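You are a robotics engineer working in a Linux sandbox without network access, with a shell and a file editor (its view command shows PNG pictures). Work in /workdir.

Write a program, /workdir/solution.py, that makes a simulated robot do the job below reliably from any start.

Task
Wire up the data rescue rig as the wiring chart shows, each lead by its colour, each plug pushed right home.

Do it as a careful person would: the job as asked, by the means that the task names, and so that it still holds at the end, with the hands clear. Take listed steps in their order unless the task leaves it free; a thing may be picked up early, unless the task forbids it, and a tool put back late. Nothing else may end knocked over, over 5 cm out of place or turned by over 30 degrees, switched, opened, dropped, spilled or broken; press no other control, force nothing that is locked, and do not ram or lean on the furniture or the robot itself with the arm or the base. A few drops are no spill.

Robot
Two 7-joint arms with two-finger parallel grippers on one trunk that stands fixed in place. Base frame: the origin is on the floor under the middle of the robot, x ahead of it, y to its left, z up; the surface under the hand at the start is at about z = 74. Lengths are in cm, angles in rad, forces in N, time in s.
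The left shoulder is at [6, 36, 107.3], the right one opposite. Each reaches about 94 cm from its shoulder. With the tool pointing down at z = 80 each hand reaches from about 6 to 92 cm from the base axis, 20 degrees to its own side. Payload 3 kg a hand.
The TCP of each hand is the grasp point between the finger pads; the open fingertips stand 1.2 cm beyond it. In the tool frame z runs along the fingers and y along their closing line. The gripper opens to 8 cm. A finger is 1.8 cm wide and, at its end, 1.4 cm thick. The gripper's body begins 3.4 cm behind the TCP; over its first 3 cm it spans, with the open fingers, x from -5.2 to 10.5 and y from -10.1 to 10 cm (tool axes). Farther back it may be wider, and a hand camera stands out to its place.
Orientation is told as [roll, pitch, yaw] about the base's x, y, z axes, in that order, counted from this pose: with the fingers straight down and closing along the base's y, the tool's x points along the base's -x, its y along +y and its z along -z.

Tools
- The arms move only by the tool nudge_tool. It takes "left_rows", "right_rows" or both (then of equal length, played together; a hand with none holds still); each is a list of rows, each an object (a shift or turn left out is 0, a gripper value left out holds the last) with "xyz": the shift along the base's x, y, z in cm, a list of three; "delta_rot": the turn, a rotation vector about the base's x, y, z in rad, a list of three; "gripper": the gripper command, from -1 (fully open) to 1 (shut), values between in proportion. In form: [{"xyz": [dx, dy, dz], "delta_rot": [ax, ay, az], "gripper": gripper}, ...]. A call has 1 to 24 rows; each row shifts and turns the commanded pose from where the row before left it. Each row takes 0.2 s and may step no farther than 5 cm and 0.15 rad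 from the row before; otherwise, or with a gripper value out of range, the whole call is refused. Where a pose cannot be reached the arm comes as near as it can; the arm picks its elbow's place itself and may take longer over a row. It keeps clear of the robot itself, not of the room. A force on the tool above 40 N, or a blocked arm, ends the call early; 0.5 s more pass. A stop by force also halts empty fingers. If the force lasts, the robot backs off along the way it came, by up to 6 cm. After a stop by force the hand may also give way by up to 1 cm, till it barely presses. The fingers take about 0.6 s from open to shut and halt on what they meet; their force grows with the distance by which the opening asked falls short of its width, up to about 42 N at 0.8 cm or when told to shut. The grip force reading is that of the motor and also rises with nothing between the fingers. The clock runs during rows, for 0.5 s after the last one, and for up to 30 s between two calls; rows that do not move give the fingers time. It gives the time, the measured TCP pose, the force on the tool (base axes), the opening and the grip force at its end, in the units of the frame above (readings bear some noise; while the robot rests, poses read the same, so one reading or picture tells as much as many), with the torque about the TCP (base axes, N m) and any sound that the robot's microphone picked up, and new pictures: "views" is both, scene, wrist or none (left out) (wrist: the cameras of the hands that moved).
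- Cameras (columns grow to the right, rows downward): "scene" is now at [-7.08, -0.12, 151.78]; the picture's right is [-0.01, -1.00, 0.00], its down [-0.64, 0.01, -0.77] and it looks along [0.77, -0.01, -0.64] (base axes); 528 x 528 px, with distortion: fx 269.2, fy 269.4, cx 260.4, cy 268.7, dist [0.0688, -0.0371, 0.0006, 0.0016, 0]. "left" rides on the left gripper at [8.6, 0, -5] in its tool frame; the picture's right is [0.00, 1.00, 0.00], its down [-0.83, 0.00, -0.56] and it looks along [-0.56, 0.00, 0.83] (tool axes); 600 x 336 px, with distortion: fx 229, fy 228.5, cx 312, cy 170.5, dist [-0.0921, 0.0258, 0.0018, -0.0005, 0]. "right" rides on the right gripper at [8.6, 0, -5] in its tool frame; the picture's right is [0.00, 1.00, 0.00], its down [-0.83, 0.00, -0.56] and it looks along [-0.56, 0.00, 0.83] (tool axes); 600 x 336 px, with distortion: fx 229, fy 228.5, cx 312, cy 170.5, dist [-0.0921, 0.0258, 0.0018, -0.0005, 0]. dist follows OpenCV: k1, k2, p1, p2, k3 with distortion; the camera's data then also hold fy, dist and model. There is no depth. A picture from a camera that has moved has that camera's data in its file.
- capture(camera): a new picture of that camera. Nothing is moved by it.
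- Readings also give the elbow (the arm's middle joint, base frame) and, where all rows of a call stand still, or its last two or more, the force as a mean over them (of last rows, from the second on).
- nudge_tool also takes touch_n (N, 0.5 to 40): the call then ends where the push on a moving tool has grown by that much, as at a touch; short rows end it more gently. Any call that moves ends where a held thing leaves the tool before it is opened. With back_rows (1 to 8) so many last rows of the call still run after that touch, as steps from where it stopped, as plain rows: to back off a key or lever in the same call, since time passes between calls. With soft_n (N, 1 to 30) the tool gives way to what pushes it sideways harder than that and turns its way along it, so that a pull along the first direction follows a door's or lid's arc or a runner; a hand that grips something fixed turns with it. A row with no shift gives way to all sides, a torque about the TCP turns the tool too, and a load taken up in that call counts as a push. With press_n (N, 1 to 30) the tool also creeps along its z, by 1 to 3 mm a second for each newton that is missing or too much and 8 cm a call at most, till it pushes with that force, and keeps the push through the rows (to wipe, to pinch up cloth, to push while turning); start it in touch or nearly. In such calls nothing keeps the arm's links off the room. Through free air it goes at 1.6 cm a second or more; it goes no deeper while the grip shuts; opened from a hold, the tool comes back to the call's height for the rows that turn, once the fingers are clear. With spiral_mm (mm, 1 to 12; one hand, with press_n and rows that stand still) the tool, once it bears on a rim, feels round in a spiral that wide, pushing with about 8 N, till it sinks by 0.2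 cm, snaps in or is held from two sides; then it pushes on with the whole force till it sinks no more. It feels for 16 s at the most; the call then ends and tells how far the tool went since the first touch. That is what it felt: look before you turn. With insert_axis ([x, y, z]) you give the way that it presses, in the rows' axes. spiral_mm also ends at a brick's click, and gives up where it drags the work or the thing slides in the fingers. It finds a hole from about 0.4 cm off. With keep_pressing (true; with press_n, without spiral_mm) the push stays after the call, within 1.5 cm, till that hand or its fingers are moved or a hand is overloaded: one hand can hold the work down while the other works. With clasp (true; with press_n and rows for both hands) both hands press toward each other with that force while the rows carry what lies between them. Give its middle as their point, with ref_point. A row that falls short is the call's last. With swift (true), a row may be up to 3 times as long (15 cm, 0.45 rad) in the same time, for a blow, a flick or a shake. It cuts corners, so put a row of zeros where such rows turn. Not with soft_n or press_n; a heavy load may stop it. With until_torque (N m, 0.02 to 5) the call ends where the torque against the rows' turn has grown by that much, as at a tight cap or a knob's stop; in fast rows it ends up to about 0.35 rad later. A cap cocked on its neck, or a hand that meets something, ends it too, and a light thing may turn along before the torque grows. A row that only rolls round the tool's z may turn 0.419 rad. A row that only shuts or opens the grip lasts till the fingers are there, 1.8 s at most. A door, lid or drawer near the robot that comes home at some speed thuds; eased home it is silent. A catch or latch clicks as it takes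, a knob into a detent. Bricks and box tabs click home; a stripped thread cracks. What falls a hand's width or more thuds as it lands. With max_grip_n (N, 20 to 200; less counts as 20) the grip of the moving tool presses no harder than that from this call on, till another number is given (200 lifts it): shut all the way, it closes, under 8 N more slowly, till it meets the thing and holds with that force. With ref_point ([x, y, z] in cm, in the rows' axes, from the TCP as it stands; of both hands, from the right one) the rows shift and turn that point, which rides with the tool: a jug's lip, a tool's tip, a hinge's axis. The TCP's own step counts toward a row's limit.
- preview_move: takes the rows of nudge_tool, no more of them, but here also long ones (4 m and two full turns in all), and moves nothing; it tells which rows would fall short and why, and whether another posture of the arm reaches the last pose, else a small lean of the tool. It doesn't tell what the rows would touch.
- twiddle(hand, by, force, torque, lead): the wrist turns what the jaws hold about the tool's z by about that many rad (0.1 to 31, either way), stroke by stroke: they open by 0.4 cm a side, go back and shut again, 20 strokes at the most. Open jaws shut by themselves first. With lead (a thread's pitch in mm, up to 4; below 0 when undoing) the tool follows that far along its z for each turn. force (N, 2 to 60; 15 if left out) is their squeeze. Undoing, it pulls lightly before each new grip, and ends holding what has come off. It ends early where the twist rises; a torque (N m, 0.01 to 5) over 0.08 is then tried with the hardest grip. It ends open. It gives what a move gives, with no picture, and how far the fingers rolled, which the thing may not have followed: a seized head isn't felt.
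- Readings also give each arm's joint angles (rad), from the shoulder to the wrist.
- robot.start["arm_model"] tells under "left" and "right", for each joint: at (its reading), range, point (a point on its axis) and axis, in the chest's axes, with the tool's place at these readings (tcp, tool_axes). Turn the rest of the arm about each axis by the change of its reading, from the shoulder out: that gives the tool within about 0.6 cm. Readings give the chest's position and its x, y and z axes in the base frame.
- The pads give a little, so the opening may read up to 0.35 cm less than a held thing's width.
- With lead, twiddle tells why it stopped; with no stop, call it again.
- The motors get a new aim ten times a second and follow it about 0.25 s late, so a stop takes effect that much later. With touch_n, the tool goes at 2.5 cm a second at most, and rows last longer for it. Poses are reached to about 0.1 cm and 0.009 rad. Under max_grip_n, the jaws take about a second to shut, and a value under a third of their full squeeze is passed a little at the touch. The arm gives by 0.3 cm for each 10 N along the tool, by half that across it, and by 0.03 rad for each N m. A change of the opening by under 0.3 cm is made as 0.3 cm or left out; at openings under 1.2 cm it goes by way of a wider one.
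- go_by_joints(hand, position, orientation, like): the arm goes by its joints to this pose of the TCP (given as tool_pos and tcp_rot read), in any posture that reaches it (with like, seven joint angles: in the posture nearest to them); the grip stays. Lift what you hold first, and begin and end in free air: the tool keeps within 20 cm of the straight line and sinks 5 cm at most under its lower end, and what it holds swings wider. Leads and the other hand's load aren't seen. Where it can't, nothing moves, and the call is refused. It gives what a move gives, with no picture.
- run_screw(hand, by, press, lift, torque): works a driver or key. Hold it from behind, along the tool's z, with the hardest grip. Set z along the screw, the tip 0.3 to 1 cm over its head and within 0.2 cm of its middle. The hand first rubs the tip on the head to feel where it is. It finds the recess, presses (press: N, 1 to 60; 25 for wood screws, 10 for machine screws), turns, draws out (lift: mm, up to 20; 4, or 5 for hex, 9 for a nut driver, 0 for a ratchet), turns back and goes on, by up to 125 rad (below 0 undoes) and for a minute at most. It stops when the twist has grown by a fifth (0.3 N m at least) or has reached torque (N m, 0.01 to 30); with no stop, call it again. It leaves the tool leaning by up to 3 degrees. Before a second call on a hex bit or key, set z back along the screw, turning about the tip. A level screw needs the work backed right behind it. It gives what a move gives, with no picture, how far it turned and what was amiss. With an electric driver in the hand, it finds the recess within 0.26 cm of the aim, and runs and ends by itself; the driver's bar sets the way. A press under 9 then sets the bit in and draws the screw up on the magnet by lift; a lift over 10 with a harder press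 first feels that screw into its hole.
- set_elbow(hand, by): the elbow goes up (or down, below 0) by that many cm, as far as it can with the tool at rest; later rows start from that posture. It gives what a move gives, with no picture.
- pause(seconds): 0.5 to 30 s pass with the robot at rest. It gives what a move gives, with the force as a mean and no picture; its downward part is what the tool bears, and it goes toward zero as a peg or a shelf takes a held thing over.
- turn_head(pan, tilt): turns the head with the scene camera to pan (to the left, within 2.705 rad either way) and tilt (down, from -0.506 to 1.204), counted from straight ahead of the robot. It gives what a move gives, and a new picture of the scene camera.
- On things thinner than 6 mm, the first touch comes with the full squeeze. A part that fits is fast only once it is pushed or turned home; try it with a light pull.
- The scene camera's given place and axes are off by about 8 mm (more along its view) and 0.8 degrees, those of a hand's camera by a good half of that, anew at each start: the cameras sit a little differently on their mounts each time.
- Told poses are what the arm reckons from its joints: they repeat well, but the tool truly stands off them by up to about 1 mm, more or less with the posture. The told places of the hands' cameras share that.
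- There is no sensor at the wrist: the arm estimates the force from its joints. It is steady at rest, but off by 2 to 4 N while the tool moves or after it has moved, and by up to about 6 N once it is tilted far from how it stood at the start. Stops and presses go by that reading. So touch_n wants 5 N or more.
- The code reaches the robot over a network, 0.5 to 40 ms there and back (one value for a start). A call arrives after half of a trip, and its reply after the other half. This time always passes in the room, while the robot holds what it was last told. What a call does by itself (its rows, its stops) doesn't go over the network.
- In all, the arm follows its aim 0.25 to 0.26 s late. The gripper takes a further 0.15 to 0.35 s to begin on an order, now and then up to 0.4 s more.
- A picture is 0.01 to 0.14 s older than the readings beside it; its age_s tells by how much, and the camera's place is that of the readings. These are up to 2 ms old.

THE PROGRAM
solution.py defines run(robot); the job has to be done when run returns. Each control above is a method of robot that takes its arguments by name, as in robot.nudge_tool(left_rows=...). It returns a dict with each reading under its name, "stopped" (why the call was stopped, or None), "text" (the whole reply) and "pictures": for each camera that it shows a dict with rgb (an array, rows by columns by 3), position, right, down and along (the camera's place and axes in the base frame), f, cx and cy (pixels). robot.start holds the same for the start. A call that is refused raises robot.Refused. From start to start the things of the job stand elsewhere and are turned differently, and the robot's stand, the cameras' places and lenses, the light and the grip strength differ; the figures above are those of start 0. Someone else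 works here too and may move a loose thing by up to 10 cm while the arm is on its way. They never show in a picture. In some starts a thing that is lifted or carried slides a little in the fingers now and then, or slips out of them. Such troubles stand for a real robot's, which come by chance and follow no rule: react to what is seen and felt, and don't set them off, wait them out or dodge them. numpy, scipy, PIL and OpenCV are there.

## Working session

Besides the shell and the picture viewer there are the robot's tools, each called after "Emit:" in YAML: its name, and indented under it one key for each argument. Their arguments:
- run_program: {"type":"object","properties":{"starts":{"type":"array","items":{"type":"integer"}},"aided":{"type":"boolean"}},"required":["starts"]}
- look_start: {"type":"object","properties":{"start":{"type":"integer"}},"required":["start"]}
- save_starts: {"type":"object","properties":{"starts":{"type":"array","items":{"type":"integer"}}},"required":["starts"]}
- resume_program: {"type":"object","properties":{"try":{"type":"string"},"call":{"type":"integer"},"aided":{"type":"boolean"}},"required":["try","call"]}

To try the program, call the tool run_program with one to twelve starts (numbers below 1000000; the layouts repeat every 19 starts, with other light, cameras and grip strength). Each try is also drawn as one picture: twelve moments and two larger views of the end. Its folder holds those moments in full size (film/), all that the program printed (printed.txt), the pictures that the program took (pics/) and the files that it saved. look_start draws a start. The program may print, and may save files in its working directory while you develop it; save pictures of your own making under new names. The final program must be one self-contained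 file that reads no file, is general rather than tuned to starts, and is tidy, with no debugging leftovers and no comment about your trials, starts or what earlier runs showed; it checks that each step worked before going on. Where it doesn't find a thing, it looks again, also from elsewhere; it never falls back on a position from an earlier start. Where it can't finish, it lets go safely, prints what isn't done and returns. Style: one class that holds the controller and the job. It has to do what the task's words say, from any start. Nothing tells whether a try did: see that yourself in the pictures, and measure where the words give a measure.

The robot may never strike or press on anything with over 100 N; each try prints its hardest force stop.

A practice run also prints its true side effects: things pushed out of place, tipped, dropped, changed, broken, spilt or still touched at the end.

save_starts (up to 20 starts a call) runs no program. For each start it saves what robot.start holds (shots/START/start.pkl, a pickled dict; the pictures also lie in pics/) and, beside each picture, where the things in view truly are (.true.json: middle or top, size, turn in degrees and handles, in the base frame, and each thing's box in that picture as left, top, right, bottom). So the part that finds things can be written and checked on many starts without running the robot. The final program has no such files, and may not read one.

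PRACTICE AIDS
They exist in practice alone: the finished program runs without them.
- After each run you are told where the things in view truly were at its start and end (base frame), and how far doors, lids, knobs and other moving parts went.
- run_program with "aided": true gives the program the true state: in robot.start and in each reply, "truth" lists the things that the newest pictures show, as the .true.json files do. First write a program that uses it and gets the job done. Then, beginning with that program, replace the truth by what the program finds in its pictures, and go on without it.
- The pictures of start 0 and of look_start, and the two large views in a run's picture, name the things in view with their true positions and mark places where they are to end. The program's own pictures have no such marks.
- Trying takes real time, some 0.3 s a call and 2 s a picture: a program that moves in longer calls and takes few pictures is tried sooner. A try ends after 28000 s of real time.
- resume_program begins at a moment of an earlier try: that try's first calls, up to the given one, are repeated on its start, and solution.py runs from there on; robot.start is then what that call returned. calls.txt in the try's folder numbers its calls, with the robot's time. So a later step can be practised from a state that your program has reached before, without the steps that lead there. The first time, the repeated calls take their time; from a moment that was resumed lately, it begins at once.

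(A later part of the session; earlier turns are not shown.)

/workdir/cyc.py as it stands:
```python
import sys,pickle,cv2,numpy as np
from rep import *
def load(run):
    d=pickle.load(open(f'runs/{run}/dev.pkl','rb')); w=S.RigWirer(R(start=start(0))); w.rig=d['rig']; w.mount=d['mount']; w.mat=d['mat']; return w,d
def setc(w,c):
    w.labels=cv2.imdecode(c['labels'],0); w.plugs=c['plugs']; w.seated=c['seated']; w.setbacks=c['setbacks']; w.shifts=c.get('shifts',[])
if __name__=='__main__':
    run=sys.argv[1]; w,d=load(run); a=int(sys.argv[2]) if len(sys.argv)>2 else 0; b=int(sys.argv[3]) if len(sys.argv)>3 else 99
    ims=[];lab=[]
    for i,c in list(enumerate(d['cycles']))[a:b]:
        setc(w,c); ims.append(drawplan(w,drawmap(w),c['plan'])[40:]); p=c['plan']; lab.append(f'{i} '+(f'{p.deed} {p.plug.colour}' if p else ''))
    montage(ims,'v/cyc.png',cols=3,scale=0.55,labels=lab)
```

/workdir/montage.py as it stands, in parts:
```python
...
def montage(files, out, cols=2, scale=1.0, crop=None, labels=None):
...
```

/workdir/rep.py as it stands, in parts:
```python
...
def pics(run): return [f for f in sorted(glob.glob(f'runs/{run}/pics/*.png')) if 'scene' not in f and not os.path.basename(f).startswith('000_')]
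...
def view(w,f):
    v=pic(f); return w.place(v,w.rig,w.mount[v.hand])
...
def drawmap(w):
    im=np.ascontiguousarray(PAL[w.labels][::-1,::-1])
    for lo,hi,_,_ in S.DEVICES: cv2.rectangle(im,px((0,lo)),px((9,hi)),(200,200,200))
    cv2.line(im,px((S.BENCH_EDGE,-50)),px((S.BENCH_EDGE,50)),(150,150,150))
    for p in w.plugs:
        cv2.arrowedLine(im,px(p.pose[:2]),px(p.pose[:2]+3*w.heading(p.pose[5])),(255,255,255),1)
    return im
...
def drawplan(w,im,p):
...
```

Emit:
run_program:
  starts: [56,55,53,47,39,40,44,46]

```text
start 56: the program ran to its end; ended at 1041 s after 638 calls; force stops 0; side effects: none; picture: runs/014_start56/film.png
truly, at the start (base frame, cm): red lead middle [54.3, 17.1, 74.3]; red plug middle [55.8, 38.3, 74.6], turned 8.0 degrees; red plug middle [42.8, 1.0, 74.6], turned 118.0 degrees; yellow lead middle [60.8, 8.6, 74.3]; yellow plug middle [61.0, 34.1, 74.6], turned 1.0 degrees; yellow plug middle [62.0, -16.9, 74.6], turned -172.0 degrees; blue lead middle [49.2, 4.2, 74.2]; blue plug middle [54.9, 25.5, 74.5], turned -15.0 degrees; blue plug middle [43.7, -17.1, 74.5], turned 165.0 degrees; green lead middle [58.5, -5.8, 74.3]; green plug middle [54.3, 15.9, 74.7], turned 11.0 degrees; green plug middle [61.0, -27.9, 74.6], turned -179.0 degrees; lithium cell middle [61.7, -49.7, 75.3], turned 90.0 degrees; lithium cell middle [66.9, -49.7, 75.3], turned -90.0 degrees; lithium cell middle [56.5, -49.7, 75.3], turned -90.0 degrees; wiring chart middle [87.3, 9.8, 87.3], turned -92.0 degrees
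truly, at the end (base frame, cm): red lead middle [52.0, 27.6, 75.8]; red plug middle [62.2, 35.3, 77.2], turned -90.0 degrees; red plug middle [62.2, 17.7, 77.2], turned 90.0 degrees; yellow lead middle [52.9, 12.7, 75.2]; yellow plug middle [62.2, 27.7, 77.2], turned -90.0 degrees; yellow plug middle [62.2, 2.2, 77.2], turned -90.0 degrees; blue lead middle [52.6, 7.6, 76.1]; blue plug middle [62.2, 11.3, 77.2], turned -90.0 degrees; blue plug middle [62.2, -2.6, 77.2], turned -90.0 degrees; green lead middle [51.4, -14.5, 75.5]; green plug middle [62.4, -12.2, 77.2], turned -90.0 degrees; green plug middle [62.4, -21.1, 77.2], turned -90.0 degrees; soft brush middle [50.0, 61.3, 79.9], turned -90.0 degrees; screen cleaner middle [53.3, 54.7, 79.6], turned -90.0 degrees; swab tube middle [56.6, 61.3, 79.7], turned -90.0 degrees; cleaning pen middle [59.9, 54.7, 80.3], turned -90.0 degrees
Trying again: the red plug has turned in the fingers
All eight plugs are home.
 0:g-b. 1:r-b 2:g-b. 3:r-g 4:r-g 5:d-g. 6:c-g 7:g-g. 8:c-r 9:g-r! 10:r-y 11:c-y 12:g-y. 13:c-y 14:c-y 15:g-y. 16:r-b 17:c-b 18:c-b 19:g-b. 20:d-r. 21:c-r 22:c-r 23:c-r 24:g-r. p0.05 p-0.00 p-0.00 p0.04 p-0.02 p0.00 p-0.03 p0.02

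start 55: the program ran to its end; ended at 610 s after 423 calls; force stops 0; side effects: none; picture: runs/014_start55/film.png
truly, at the start (base frame, cm): red lead middle [46.0, 13.0, 74.3]; red plug middle [46.4, 35.0, 74.6], turned -1.0 degrees; red plug middle [45.6, -9.0, 74.6], turned 179.0 degrees; yellow lead middle [55.7, 15.2, 74.3]; yellow plug middle [61.2, 40.2, 74.6], turned -12.0 degrees; yellow plug middle [50.3, -9.7, 74.6], turned 168.0 degrees; blue lead middle [49.9, -2.0, 74.2]; blue plug middle [54.3, 19.6, 74.5], turned -11.0 degrees; blue plug middle [45.6, -23.6, 74.5], turned 168.0 degrees; green lead middle [60.8, -5.7, 74.3]; green plug middle [61.1, 16.5, 74.6], turned -1.0 degrees; green plug middle [60.4, -27.9, 74.6], turned 179.0 degrees; cleaning pen middle [59.9, 49.7, 80.3], turned -90.0 degrees; screen cleaner middle [53.3, 49.7, 79.6], turned -90.0 degrees; wiring chart middle [88.8, 5.5, 87.3], turned -87.0 degrees
truly, at the end (base frame, cm): red lead middle [51.2, 22.0, 75.5]; red plug middle [62.2, 30.3, 77.2], turned -90.0 degrees; red plug middle [62.2, 12.7, 77.2], turned -90.0 degrees; yellow lead middle [54.6, 13.7, 75.6]; yellow plug middle [62.2, 22.7, 77.2], turned -90.0 degrees; yellow plug middle [62.2, -2.8, 77.2], turned 120.0 degrees; blue lead middle [51.1, -1.6, 75.5]; blue plug middle [62.2, 6.3, 77.2], turned -90.0 degrees; blue plug middle [62.2, -7.6, 77.2], turned -90.0 degrees; green lead middle [51.0, -23.4, 75.5]; green plug middle [62.4, -17.2, 77.2], turned -90.0 degrees; green plug middle [62.4, -26.1, 77.2], turned -90.0 degrees; soft brush middle [50.0, 56.3, 79.9], turned -90.0 degrees; screen cleaner middle [53.3, 49.7, 79.6], turned -90.0 degrees; swab tube middle [56.6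, 56.3, 79.7], turned -90.0 degrees; cleaning pen middle [59.9, 49.7, 80.3], turned -90.0 degrees
Trying again: the green plug stood on its edge
All eight plugs are home.
 0:g-y. 1:g-r. 2:g-r. 3:g-y. 4:d-b. 5:g-bx. 6:r-g 7:d-g. 8:g-g! 9:c-g 10:g-g. p-0.03 p0.06 p0.05 p-0.03 p0.02 p-0.06 p0.00 p0.01

start 53: the program ran to its end; ended at 648 s after 441 calls; force stops 0; side effects: none; picture: runs/014_start53/film.png
truly, at the start (base frame, cm): red lead middle [45.2, 12.2, 74.3]; red plug middle [44.7, 34.2, 74.6], turned 1.0 degrees; red plug middle [45.6, -9.8, 74.6], turned -179.0 degrees; yellow lead middle [55.5, -7.0, 74.5]; yellow plug middle [49.4, 16.6, 74.6], turned -3.0 degrees; yellow plug middle [59.0, -31.1, 74.6], turned 168.0 degrees; blue lead middle [55.4, 0.5, 74.2]; blue plug middle [56.6, 22.5, 74.5], turned -3.0 degrees; blue plug middle [54.6, -21.4, 74.5], turned -179.0 degrees; green lead middle [61.0, -21.2, 74.3]; green plug middle [57.4, 0.7, 74.6], turned 6.0 degrees; green plug middle [65.6, -42.9, 74.6], turned -167.0 degrees; cleaning pen middle [59.9, 49.7, 80.3], turned -90.0 degrees; screen cleaner middle [53.3, 49.7, 79.6], turned -90.0 degrees; wiring chart middle [86.8, -4.7, 87.3], turned -86.0 degrees; air blower middle [63.2, 56.3, 80.5], turned -90.0 degrees
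truly, at the end (base frame, cm): red lead middle [51.2, 21.5, 75.6]; red plug middle [62.2, 30.3, 77.2], turned -90.0 degrees; red plug middle [62.2, 12.7, 77.2], turned -90.0 degrees; yellow lead middle [50.3, 9.6, 75.3]; yellow plug middle [62.2, 22.7, 77.2], turned -90.0 degrees; yellow plug middle [62.2, -2.8, 77.2], turned -90.0 degrees; blue lead middle [51.1, -1.8, 75.6]; blue plug middle [62.2, 6.3, 77.2], turned -90.0 degrees; blue plug middle [62.2, -7.6, 77.2], turned -90.0 degrees; green lead middle [51.0, -23.3, 75.5]; green plug middle [62.4, -17.1, 77.2], turned -90.0 degrees; green plug middle [62.4, -26.1, 77.2], turned -90.0 degrees; soft brush middle [50.0, 56.3, 79.9], turned -90.0 degrees; screen cleaner middle [53.3, 49.7, 79.6], turned -90.0 degrees; swab tube middle [56.6, 56.3, 79.7], turned -90.0 degrees; cleaning pen middle [59.9, 49.7, 80.3], turned -90.0 degrees
All eight plugs are home.
 0:g-r. 1:g-r. 2:g-y. 3:r-y 4:c-y 5:g-y. 6:d-b. 7:g-b. 8:r-g 9:c-g 10:d-g. 11:c-g 12:g-g. p-0.02 p-0.01 p-0.05 p0.08 p0.01 p0.06 p0.01 p-0.02

start 47: the program ran to its end; ended at 643 s after 446 calls; force stops 0; side effects: none; picture: runs/014_start47/film.png
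truly, at the start (base frame, cm): red lead middle [50.9, 6.2, 74.5]; red plug middle [57.8, 27.1, 74.6], turned -15.0 degrees; red plug middle [46.3, -15.1, 74.6], turned 180.0 degrees; yellow lead middle [45.3, -1.9, 74.3]; yellow plug middle [46.5, 23.6, 74.6], turned -3.0 degrees; yellow plug middle [44.1, -27.4, 74.6], turned 177.0 degrees; blue lead middle [47.2, -14.4, 74.3]; blue plug middle [37.6, 2.7, 72.3], turned 66.0 degrees; blue plug middle [47.0, -35.5, 74.5], turned 167.0 degrees; green lead middle [58.8, -16.5, 74.3]; green plug middle [60.6, 5.7, 74.6], turned -5.0 degrees; green plug middle [57.0, -38.6, 74.6], turned 175.0 degrees; screen cleaner middle [53.3, 39.7, 79.6], turned -90.0 degrees; cleaning pen middle [59.9, 39.7, 80.3], turned -90.0 degrees; soft brush middle [50.0, 46.3, 79.9], turned -90.0 degrees; swab tube middle [56.6, 46.3, 79.7], turned -90.0 degrees
truly, at the end (base frame, cm): red lead middle [58.1, 7.9, 75.4]; red plug middle [62.2, 20.3, 77.2], turned -90.0 degrees; red plug middle [62.2, 2.7, 77.3], turned -90.0 degrees; yellow lead middle [50.3, -0.2, 75.3]; yellow plug middle [62.2, 12.7, 77.2], turned -90.0 degrees; yellow plug middle [62.2, -12.8, 77.2], turned -90.0 degrees; blue lead middle [52.8, -10.7, 75.5]; blue plug middle [62.2, -3.7, 77.2], turned -90.0 degrees; blue plug middle [62.2, -17.6, 77.2], turned -90.0 degrees; green lead middle [51.0, -33.3, 75.5]; green plug middle [62.4, -27.2, 77.2], turned -90.0 degrees; green plug middle [62.4, -36.1, 77.2], turned -90.0 degrees; soft brush middle [50.0, 46.3, 79.9], turned -90.0 degrees; swab tube middle [56.6, 46.3, 79.7], turned -90.0 degrees; screen cleaner middle [53.3, 39.7, 79.6], turned -90.0 degrees; lithium cell middle [56.5, -64.7, 75.3], turned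 -90.0 degrees
Trying again: the green plug stood on its edge
All eight plugs are home.
 0:c-b 1:g-rxx. 2:g-y. 3:g-y. 4:g-b. 5:g-b. 6:r-r 7:g-r. 8:r-g 9:d-g. 10:g-g! 11:g-g. p0.07 p-0.03 p0.01 p-0.01 p0.03 p0.02 p-0.02 p0.01

start 39: the program ran to its end; ended at 633 s after 420 calls; force stops 0; side effects: none; picture: runs/014_start39/film.png
truly, at the start (base frame, cm): red lead middle [58.9, 4.9, 74.3]; red plug middle [59.6, 26.3, 74.6], turned -11.0 degrees; red plug middle [59.7, -16.6, 74.6], turned 171.0 degrees; yellow lead middle [53.4, 10.0, 74.3]; yellow plug middle [56.4, 35.3, 74.6], turned -7.0 degrees; yellow plug middle [50.5, -15.4, 74.6], turned 173.0 degrees; blue lead middle [65.4, 5.6, 74.2]; blue plug middle [65.4, 27.6, 74.5], turned 0.0 degrees; blue plug middle [65.4, -16.4, 74.5], turned 180.0 degrees; green lead middle [55.2, -7.1, 74.4]; green plug middle [61.4, 13.2, 74.7], turned -38.0 degrees; green plug middle [54.8, -29.0, 74.6], turned 172.0 degrees; screen cleaner middle [58.3, 49.7, 79.6], turned -90.0 degrees; cleaning pen middle [64.9, 49.7, 80.3], turned -90.0 degrees; soft brush middle [55.0, 56.3, 79.9], turned -90.0 degrees; swab tube middle [61.6, 56.3, 79.7], turned -90.0 degrees
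truly, at the end (base frame, cm): red lead middle [57.2, 18.3, 75.5]; red plug middle [67.2, 30.3, 77.2], turned -90.0 degrees; red plug middle [67.2, 12.7, 77.2], turned -90.0 degrees; yellow lead middle [56.1, 7.2, 75.7]; yellow plug middle [67.2, 22.7, 77.2], turned -90.0 degrees; yellow plug middle [67.2, -2.8, 77.2], turned -90.0 degrees; blue lead middle [58.1, 3.8, 76.6]; blue plug middle [67.2, 6.3, 77.2], turned -90.0 degrees; blue plug middle [67.2, -7.6, 77.2], turned 90.0 degrees; green lead middle [56.8, -19.1, 75.5]; green plug middle [67.4, -17.2, 77.2], turned -90.0 degrees; green plug middle [67.4, -26.1, 77.2], turned -90.0 degrees; soft brush middle [55.0, 56.3, 79.9], turned -90.0 degrees; screen cleaner middle [58.3, 49.7, 79.6], turned -90.0 degrees; swab tube middle [61.6, 56.3, 79.7], turned -90.0 degrees; lithium cell middle [61.5, -54.7, 75.3], turned -90.0 degrees
All eight plugs are home.
 0:g-g. 1:r-g 2:g-g. 3:g-y. 4:g-y. 5:c-r 6:d-r. 7:g-r. 8:r-b 9:r-b 10:d-b. 11:g-b. p-0.02 p0.05 p0.06 p-0.03 p-0.05 p0.04 p0.00 p0.00

start 40: the program ran to its end; ended at 1157 s after 760 calls; force stops 1, the hardest at 40 N; side effects: none; picture: runs/014_start40/film.png
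truly, at the start (base frame, cm): red lead middle [49.1, 25.5, 74.3]; red plug middle [52.3, 47.3, 74.6], turned -9.0 degrees; red plug middle [45.8, 3.7, 74.6], turned 171.0 degrees; yellow lead middle [51.0, 7.3, 74.3]; yellow plug middle [52.7, 32.8, 74.6], turned -4.0 degrees; yellow plug middle [49.5, -18.2, 74.6], turned 176.0 degrees; blue lead middle [58.0, 8.0, 74.2]; blue plug middle [57.7, 30.0, 74.5], turned 1.0 degrees; blue plug middle [58.4, -14.0, 74.5], turned -179.0 degrees; green lead middle [55.0, -4.8, 74.3]; green plug middle [56.3, 17.4, 74.6], turned -3.0 degrees; green plug middle [53.8, -26.9, 74.6], turned 177.0 degrees; cleaning pen middle [59.9, 59.7, 80.3], turned -90.0 degrees; screen cleaner middle [53.3, 59.7, 79.6], turned -90.0 degrees; swab tube middle [56.6, 66.3, 79.7], turned -90.0 degrees; air blower middle [63.2, 66.3, 80.5], turned -90.0 degrees
truly, at the end (base frame, cm): red lead middle [51.1, 31.7, 76.0]; red plug middle [62.2, 40.3, 77.2], turned -90.0 degrees; red plug middle [62.2, 22.7, 77.2], turned -90.0 degrees; yellow lead middle [50.7, 20.2, 75.9]; yellow plug middle [62.2, 32.7, 77.2], turned -90.0 degrees; yellow plug middle [62.2, 7.2, 77.2], turned -90.0 degrees; blue lead middle [48.2, -3.0, 75.1]; blue plug middle [51.0, 3.5, 74.5], turned -77.0 degrees; blue plug middle [62.1, 2.4, 77.1], turned -89.0 degrees; green lead middle [50.9, -13.2, 75.5]; green plug middle [62.4, -7.2, 77.2], turned -90.0 degrees; green plug middle [62.4, -16.1, 77.2], turned -90.0 degrees; soft brush middle [50.0, 66.3, 79.9], turned -90.0 degrees; screen cleaner middle [53.3, 59.7, 79.6], turned -90.0 degrees; swab tube middle [56.6, 66.3, 79.7], turned -90.0 degrees; cleaning pen middle [59.9, 59.7, 80.3], turned -90.0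 degrees
Trying again: the blue lead is not in the fingers
Trying again: the blue lead is not in the fingers
Trying again: the blue lead is not in the fingers
Trying again: the blue lead is not in the fingers
Trying again: the blue lead is not in the fingers
Trying again: the blue lead is not in the fingers
Trying again: the blue lead is not in the fingers
Trying again: the blue lead is not in the fingers
Trying again: the blue lead is not in the fingers
Trying again: the blue lead is not in the fingers
Trying again: the blue lead is not in the fingers
Trying again: the blue lead is not in the fingers
Trying again: the blue lead is not in the fingers
Trying again: the blue lead is not in the fingers
Trying again: the blue lead is not in the fingers
Trying again: the blue lead is not in the fingers
Trying again: the blue lead is not in the fingers
Trying again: the blue lead is not in the fingers
Trying again: the blue lead is not in the fingers
Trying again: the blue lead is not in the fingers
Trying again: the blue lead is not in the fingers
Trying again: the blue lead is not in the fingers
Trying again: the blue lead is not in the fingers
Trying again: the blue lead is not in the fingers
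Trying again: the blue lead is not in the fingers
Trying again: the blue lead is not in the fingers
Trying again: stopped in row 15 (left hand): the force on the tool changed by as much as was asked; the commanded pose now lies on the row's line, as far along as the tool got
Trying again: the yellow lead is not in the fingers
Trying again: the right hand fell short
Not done: yellow into supply 19 V, blue into dock DATA
 0:g-r. 1:g-y. 2:g-y. 3:c-r 4:g-r. 5:r-b 6:d-b. 7:c-g 8:d-g. 9:c-g 10:c-b 11:g-g. 12:c-b! 13:c-b! 14:c-b! 15:c-b! 16:c-b! 17:c-b! 18:c-b! 19:c-b! 20:c-b! 21:c-b! 22:c-b! 23:c-b! 24:c-b! 25:c-b! 26:c-b! 27:c-b! 28:c-b! 29:c-b! 30:c-b! 31:c-b! 32:c-b! 33:c-b! 34:c-b! 35:c-b! 36:c-b! 37:c-b! 38:c-b! 39:c-y! 40:c-y 41:r-y! 42:g-y. A0.12

start 44: the program ran to its end; ended at 650 s after 439 calls; force stops 0; side effects: none; picture: runs/014_start44/film.png
truly, at the start (base frame, cm): red lead middle [44.4, 4.2, 74.3]; red plug middle [42.9, 26.2, 74.6], turned 4.0 degrees; red plug middle [45.8, -17.7, 74.6], turned -176.0 degrees; yellow lead middle [58.9, 13.1, 74.3]; yellow plug middle [58.0, 38.7, 74.6], turned 2.0 degrees; yellow plug middle [60.7, -12.3, 74.6], turned -173.0 degrees; blue lead middle [57.3, -0.3, 74.4]; blue plug middle [62.4, 21.1, 74.5], turned -14.0 degrees; blue plug middle [53.7, -22.0, 74.5], turned 173.0 degrees; green lead middle [59.0, -12.6, 74.3]; green plug middle [60.4, 9.6, 74.6], turned -4.0 degrees; green plug middle [57.6, -34.7, 74.6], turned 176.0 degrees; lithium cell middle [61.7, -54.7, 75.3], turned 90.0 degrees; lithium cell middle [66.9, -54.7, 75.3], turned -90.0 degrees; screen cleaner middle [53.3, 49.7, 79.6], turned -90.0 degrees; cleaning pen middle [59.9, 49.7, 80.3], turned -90.0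 degrees
truly, at the end (base frame, cm): red lead middle [51.2, 21.6, 75.5]; red plug middle [62.2, 30.3, 77.2], turned -90.0 degrees; red plug middle [62.2, 12.7, 77.2], turned -90.0 degrees; yellow lead middle [52.1, 11.3, 75.3]; yellow plug middle [62.2, 22.7, 77.2], turned -90.0 degrees; yellow plug middle [62.2, -2.8, 77.2], turned -90.0 degrees; blue lead middle [51.1, -1.5, 75.6]; blue plug middle [62.2, 6.3, 77.2], turned -90.0 degrees; blue plug middle [62.2, -7.6, 77.2], turned -90.0 degrees; green lead middle [50.9, -23.3, 75.5]; green plug middle [62.4, -17.2, 77.2], turned -90.0 degrees; green plug middle [62.4, -26.1, 77.2], turned -90.0 degrees; soft brush middle [50.0, 56.3, 79.9], turned -90.0 degrees; screen cleaner middle [53.3, 49.7, 79.6], turned -90.0 degrees; swab tube middle [56.6, 56.3, 79.7], turned -90.0 degrees; cleaning pen middle [59.9, 49.7, 80.3], turned -90.0 degrees
Trying again: the green plug stood on its edge
All eight plugs are home.
 0:g-r. 1:g-y. 2:g-r. 3:r-y 4:g-y. 5:d-b. 6:c-b 7:g-b. 8:r-g 9:d-g. 10:g-g! 11:c-g 12:g-g. p0.03 p0.04 p0.01 p0.05 p0.01 p0.06 p-0.00 p-0.06

start 46: the program ran to its end; ended at 658 s after 439 calls; force stops 0; side effects: none; picture: runs/014_start46/film.png
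truly, at the start (base frame, cm): red lead middle [44.8, 16.9, 74.3]; red plug middle [44.1, 38.9, 74.6], turned 2.0 degrees; red plug middle [45.5, -5.1, 74.6], turned -178.0 degrees; yellow lead middle [49.2, 7.8, 74.3]; yellow plug middle [49.3, 33.4, 74.6], turned 0.0 degrees; yellow plug middle [49.1, -17.7, 74.6], turned 180.0 degrees; blue lead middle [58.5, -3.6, 74.3]; blue plug middle [55.0, 18.1, 74.5], turned 7.0 degrees; blue plug middle [62.2, -25.3, 74.5], turned -174.0 degrees; green lead middle [59.3, -14.7, 74.3]; green plug middle [59.3, 6.7, 74.6], turned 12.0 degrees; green plug middle [60.1, -35.5, 74.6], turned -153.0 degrees; cleaning pen middle [59.9, 49.7, 80.3], turned -90.0 degrees; screen cleaner middle [53.3, 49.7, 79.6], turned -90.0 degrees; lithium cell middle [56.5, -54.7, 75.3], turned -90.0 degrees; lithium cell middle [61.7, -54.7, 75.3], turned 90.0 degrees
truly, at the end (base frame, cm): red lead middle [53.9, 17.1, 76.2]; red plug middle [62.2, 30.3, 77.2], turned -90.0 degrees; red plug middle [62.2, 12.7, 77.2], turned -90.0 degrees; yellow lead middle [50.3, 10.0, 75.3]; yellow plug middle [62.2, 22.7, 77.2], turned -90.0 degrees; yellow plug middle [62.2, -2.8, 77.2], turned -90.0 degrees; blue lead middle [51.3, -1.7, 75.5]; blue plug middle [62.2, 6.3, 77.2], turned -90.0 degrees; blue plug middle [62.2, -7.6, 77.2], turned -90.0 degrees; green lead middle [50.9, -23.3, 75.5]; green plug middle [62.4, -17.2, 77.2], turned -90.0 degrees; green plug middle [62.4, -26.1, 77.2], turned -90.0 degrees; soft brush middle [50.0, 56.3, 79.9], turned -90.0 degrees; screen cleaner middle [53.3, 49.7, 79.6], turned -90.0 degrees; swab tube middle [56.6, 56.3, 79.7], turned -90.0 degrees; cleaning pen middle [59.9, 49.7, 80.3], turned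 -90.0 degrees
Trying again: the green plug stood on its edge
All eight plugs are home.
 0:g-y. 1:g-y. 2:d-r. 3:g-r. 4:r-b 5:r-b 6:g-b. 7:r-b 8:g-b. 9:r-g 10:d-g. 11:g-g! 12:g-g. p0.05 p0.05 p0.03 p0.01 p0.05 p0.06 p0.01 p0.07
```

```bash
cd /workdir && grep -A2 "^CYCLE \(6\|9\|10\|12\|13\|20\|39\) " runs/014_start40/log.txt | grep -v "^--" | cut -c1-235 | tr -s ' '; grep -B1 -A3 "passed its limit" runs/014_start40/log.txt | cut -c1-150 | head -8; python - <<'EOF'
from cyc import *
run='014_start40'; w,d=load(run); F=pics(run); ims=[]; lab=[]
for i in (6,7,9,10,11,12,13,14,20,38,39,41):
    c=d['cycles'][i]; setc(w,c); ims.append(drawplan(w,drawmap(w),c['plan'])[40:]); lab.append(i)
montage(ims,'v/cyc.png',cols=3,scale=0.55,labels=lab)
c=d['cycles'][13]; montage([cv2.imread(f) for f in F[c['pic']:c['pic']+4] if abs(view(w,f).origin[1])<20],'v/a.png',cols=2)
EOF
```

```text
CYCLE 6 t 251.1 pic 42 cpu 0.0 seats r-0.11/0.13 y-0.04/0.10 y-0.07/0.12 r-0.03/0.13
 plugs [('b', -5.8, 19.1, 91.5, 0.11), ('b', -13.2, -23.8, -95.3, 0.14), ('g', -10.3, -35.9, -67.2, 0.11), ('g', -7.5, 6.3, 80.3, 0.09)]
 PLAN grasp blue [-13.21 -23.8 0.5 0. 0. -95.31] cost 0.6 {'socket': 'cloner SOURCE', 'hand': 'left', 'gap': 0.42, 'draw': array([-16. , -32. , 11.1, 0. , -6. , -90. ])}
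CYCLE 9 t 395.2 pic 58 cpu 0.4 seats r-0.12/0.14 y-0.04/0.10 y-0.07/0.12 r-0.04/0.12 b-0.08/0.09 g-0.04/0.10
 plugs [('b', -3.7, -9.2, -17.7, 0.16)]
 PLAN carry green [-13.45 -14.22 0.6 0. 0. 60.23] cost 4.2 {'hand': 'right', 'pose': array([-15.23, -17.02, 1.31, 0. , -4. , 76.42]), 'opening': np.float64(2.0530694955377387), 'width': 0.4, 'path': array([-13.73, 
CYCLE 10 t 418.6 pic 62 cpu 0.2 seats r-0.12/0.14 y-0.07/0.10 y-0.11/0.11 r-0.05/0.13 b-0.12/0.10 g-0.00/0.10
 plugs [('g', -13.5, -19.3, 58.2, 0.1)]
 PLAN carry blue [-14.46 -20.31 0.6 0. 0. -1.03] cost 4.6 {'hand': 'left', 'pose': array([-17.17, -18.98, 1.31, 0. , -4. , -72.86]), 'opening': 1.5, 'width': 0.4, 'path': array([-16.69, -10.52, 1.61, 0. , -4. 
CYCLE 12 t 487.1 pic 72 cpu 0.2 seats r-0.09/0.14 y-0.07/0.10 y-0.07/0.11 r-0.07/0.14 b-0.09/0.09 g-0.03/0.10 g-0.10/0.07
 plugs [('b', -2.4, -4.2, 2.0, 0.09)]
 PLAN carry blue [-2.35 -4.24 0.5 0. 0. 2.02] cost 10.1 {'hand': 'right', 'pose': array([-6.48, -8.5 , 1.31, 0. , -4. , 10.16]), 'opening': np.float64(2.0530694955377387), 'width': 0.4, 'path': array([-19.47, -13.27, 1.
CYCLE 13 t 504.3 pic 76 cpu 0.2 seats r-0.10/0.15 y-0.06/0.10 y-0.06/0.11 r-0.03/0.14 b-0.08/0.10 g0.01/0.10 g-0.09/0.07
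 plugs [('b', -2.4, -4.3, 1.4, 0.1)]
 PLAN carry blue [-2.37 -4.27 0.5 0. 0. 1.39] cost 11.3 {'hand': 'right', 'pose': array([ -8.73, -10.3 , 1.31, 0. , -4. , 40.58]), 'opening': 1.5, 'width': 0.4, 'path': array([-20.99, -15.05, 1.61, 0. , -4. , 
CYCLE 20 t 632.0 pic 104 cpu 0.2 seats r-0.12/0.13 y-0.08/0.11 y-0.07/0.11 r-0.08/0.14 b-0.09/0.10 g-0.02/0.10 g-0.10/0.07
 plugs [('b', -2.4, -4.3, 1.4, 0.1)]
 PLAN carry blue [-2.36 -4.27 0.5 0. 0. 1.42] cost 28.5 {'hand': 'right', 'pose': array([-6.44, -8.51, 1.31, 0. , -4. , 9.14]), 'opening': np.float64(2.0530694955377387), 'width': 0.4, 'path': array([-19.44, -13.33, 1.
CYCLE 39 t 1010.1 pic 180 cpu 0.2 seats r-0.15/0.14 y0.01/0.46 r-0.03/0.13 b0.01/0.10 g-0.00/0.10 g-0.08/0.07
 plugs [('y', -13.4, 0.3, -92.9, 0.27), ('b', -12.5, -6.4, 12.5, 0.1)]
 PLAN carry yellow [-13.45 0.34 0.6 0. 0. -92.87] cost 3.8 {'hand': 'left', 'pose': array([-13.42, 4.11, 1.31, 0. , -4. , -81.34]), 'opening': 1.5, 'width': 0.4, 'path': array([-15.59, 2.14, 1.61, 0. , -4
     grip right 0.0 18.7  
     grip right 1.55 0.1  stopped in row 1 (right hand): the force on the tool passed its limit at 40 N (the readings are from after the stop); the co
  TROUBLE the blue lead is not in the fingers
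     792.8 right [-6.56 -8.5  15.95  0.   -3.5  10.3 ] lag [ 0.03 -0.02  0.05] F [-2.  1. -1.] 0.5 [ 0.3  0.5  0.3  1.9 -0.3  0.7  0.6]  
CYCLE 29 t 798.2 pic 140 cpu 0.2 seats r-0.12/0.14 y-0.06/0.10 y-0.08/0.10 r-0.07/0.13 b-0.11/0.09 g-0.02/0.10 g-0.11/0.07
```

View /workdir/v/cyc.png

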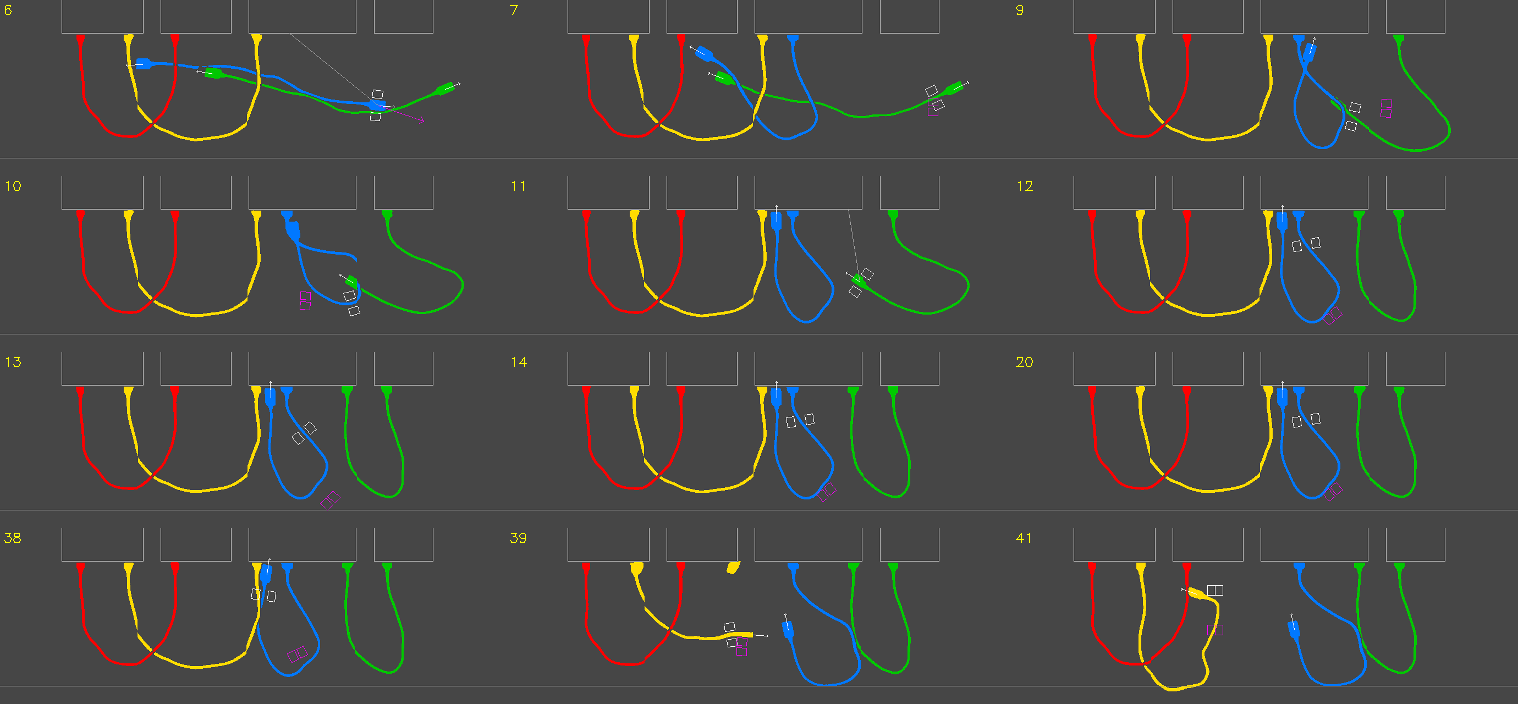

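View /workdir/v/a.png

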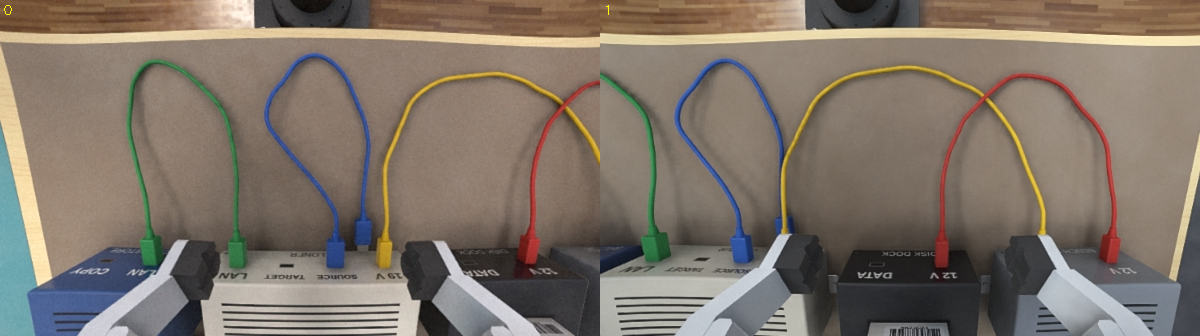

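```bash
cd /workdir; ls; wc -l src/*; cat mk.sh; cat ed.py
```

```text
ba0.pkl
ba0.py
base_x.py
body.py
cyc.py
e1.py
ed.py
final.py
geo.py
lay.py
mk.sh
montage.py
pics
pr.sh
rect.py
rep.py
runs
seg.sh
shots
snaps.py
solution.py
src
start0
t1.py
t10.py
t11.py
t12.py
t13.py
t14.py
t15.py
t16.py
t17.py
t18.py
t2.py
t3.py
t4.py
t5.py
t6.py
t7.py
t8.py
t9.py
v
   82 src/a_head.py
  130 src/b_motion.py
  158 src/c_vision.py
  204 src/d_leads.py
   57 src/dev.py
    9 src/dev1.py
  324 src/e_plan.py
  229 src/f_deeds.py
 1193 total
cd /workdir/src; cat a_head.py b_motion.py c_vision.py d_leads.py e_plan.py f_deeds.py > ../final.py
if [ "$1" = final ]; then cp ../final.py ../solution.py; else cat ../final.py dev.py > ../solution.py; fi
def sub(f,a,b,n=1):
    s=open('/workdir/src/'+f).read(); assert s.count(a)>=1,(f,a); open('/workdir/src/'+f,'w').write(s.replace(a,b) if n==0 else s.replace(a,b,n))
def cut(f,a,b,new):
    s=open('/workdir/src/'+f).read(); i=s.index(a); j=s.index(b,i) if b else len(s); open('/workdir/src/'+f,'w').write(s[:i]+new+s[j:])
```

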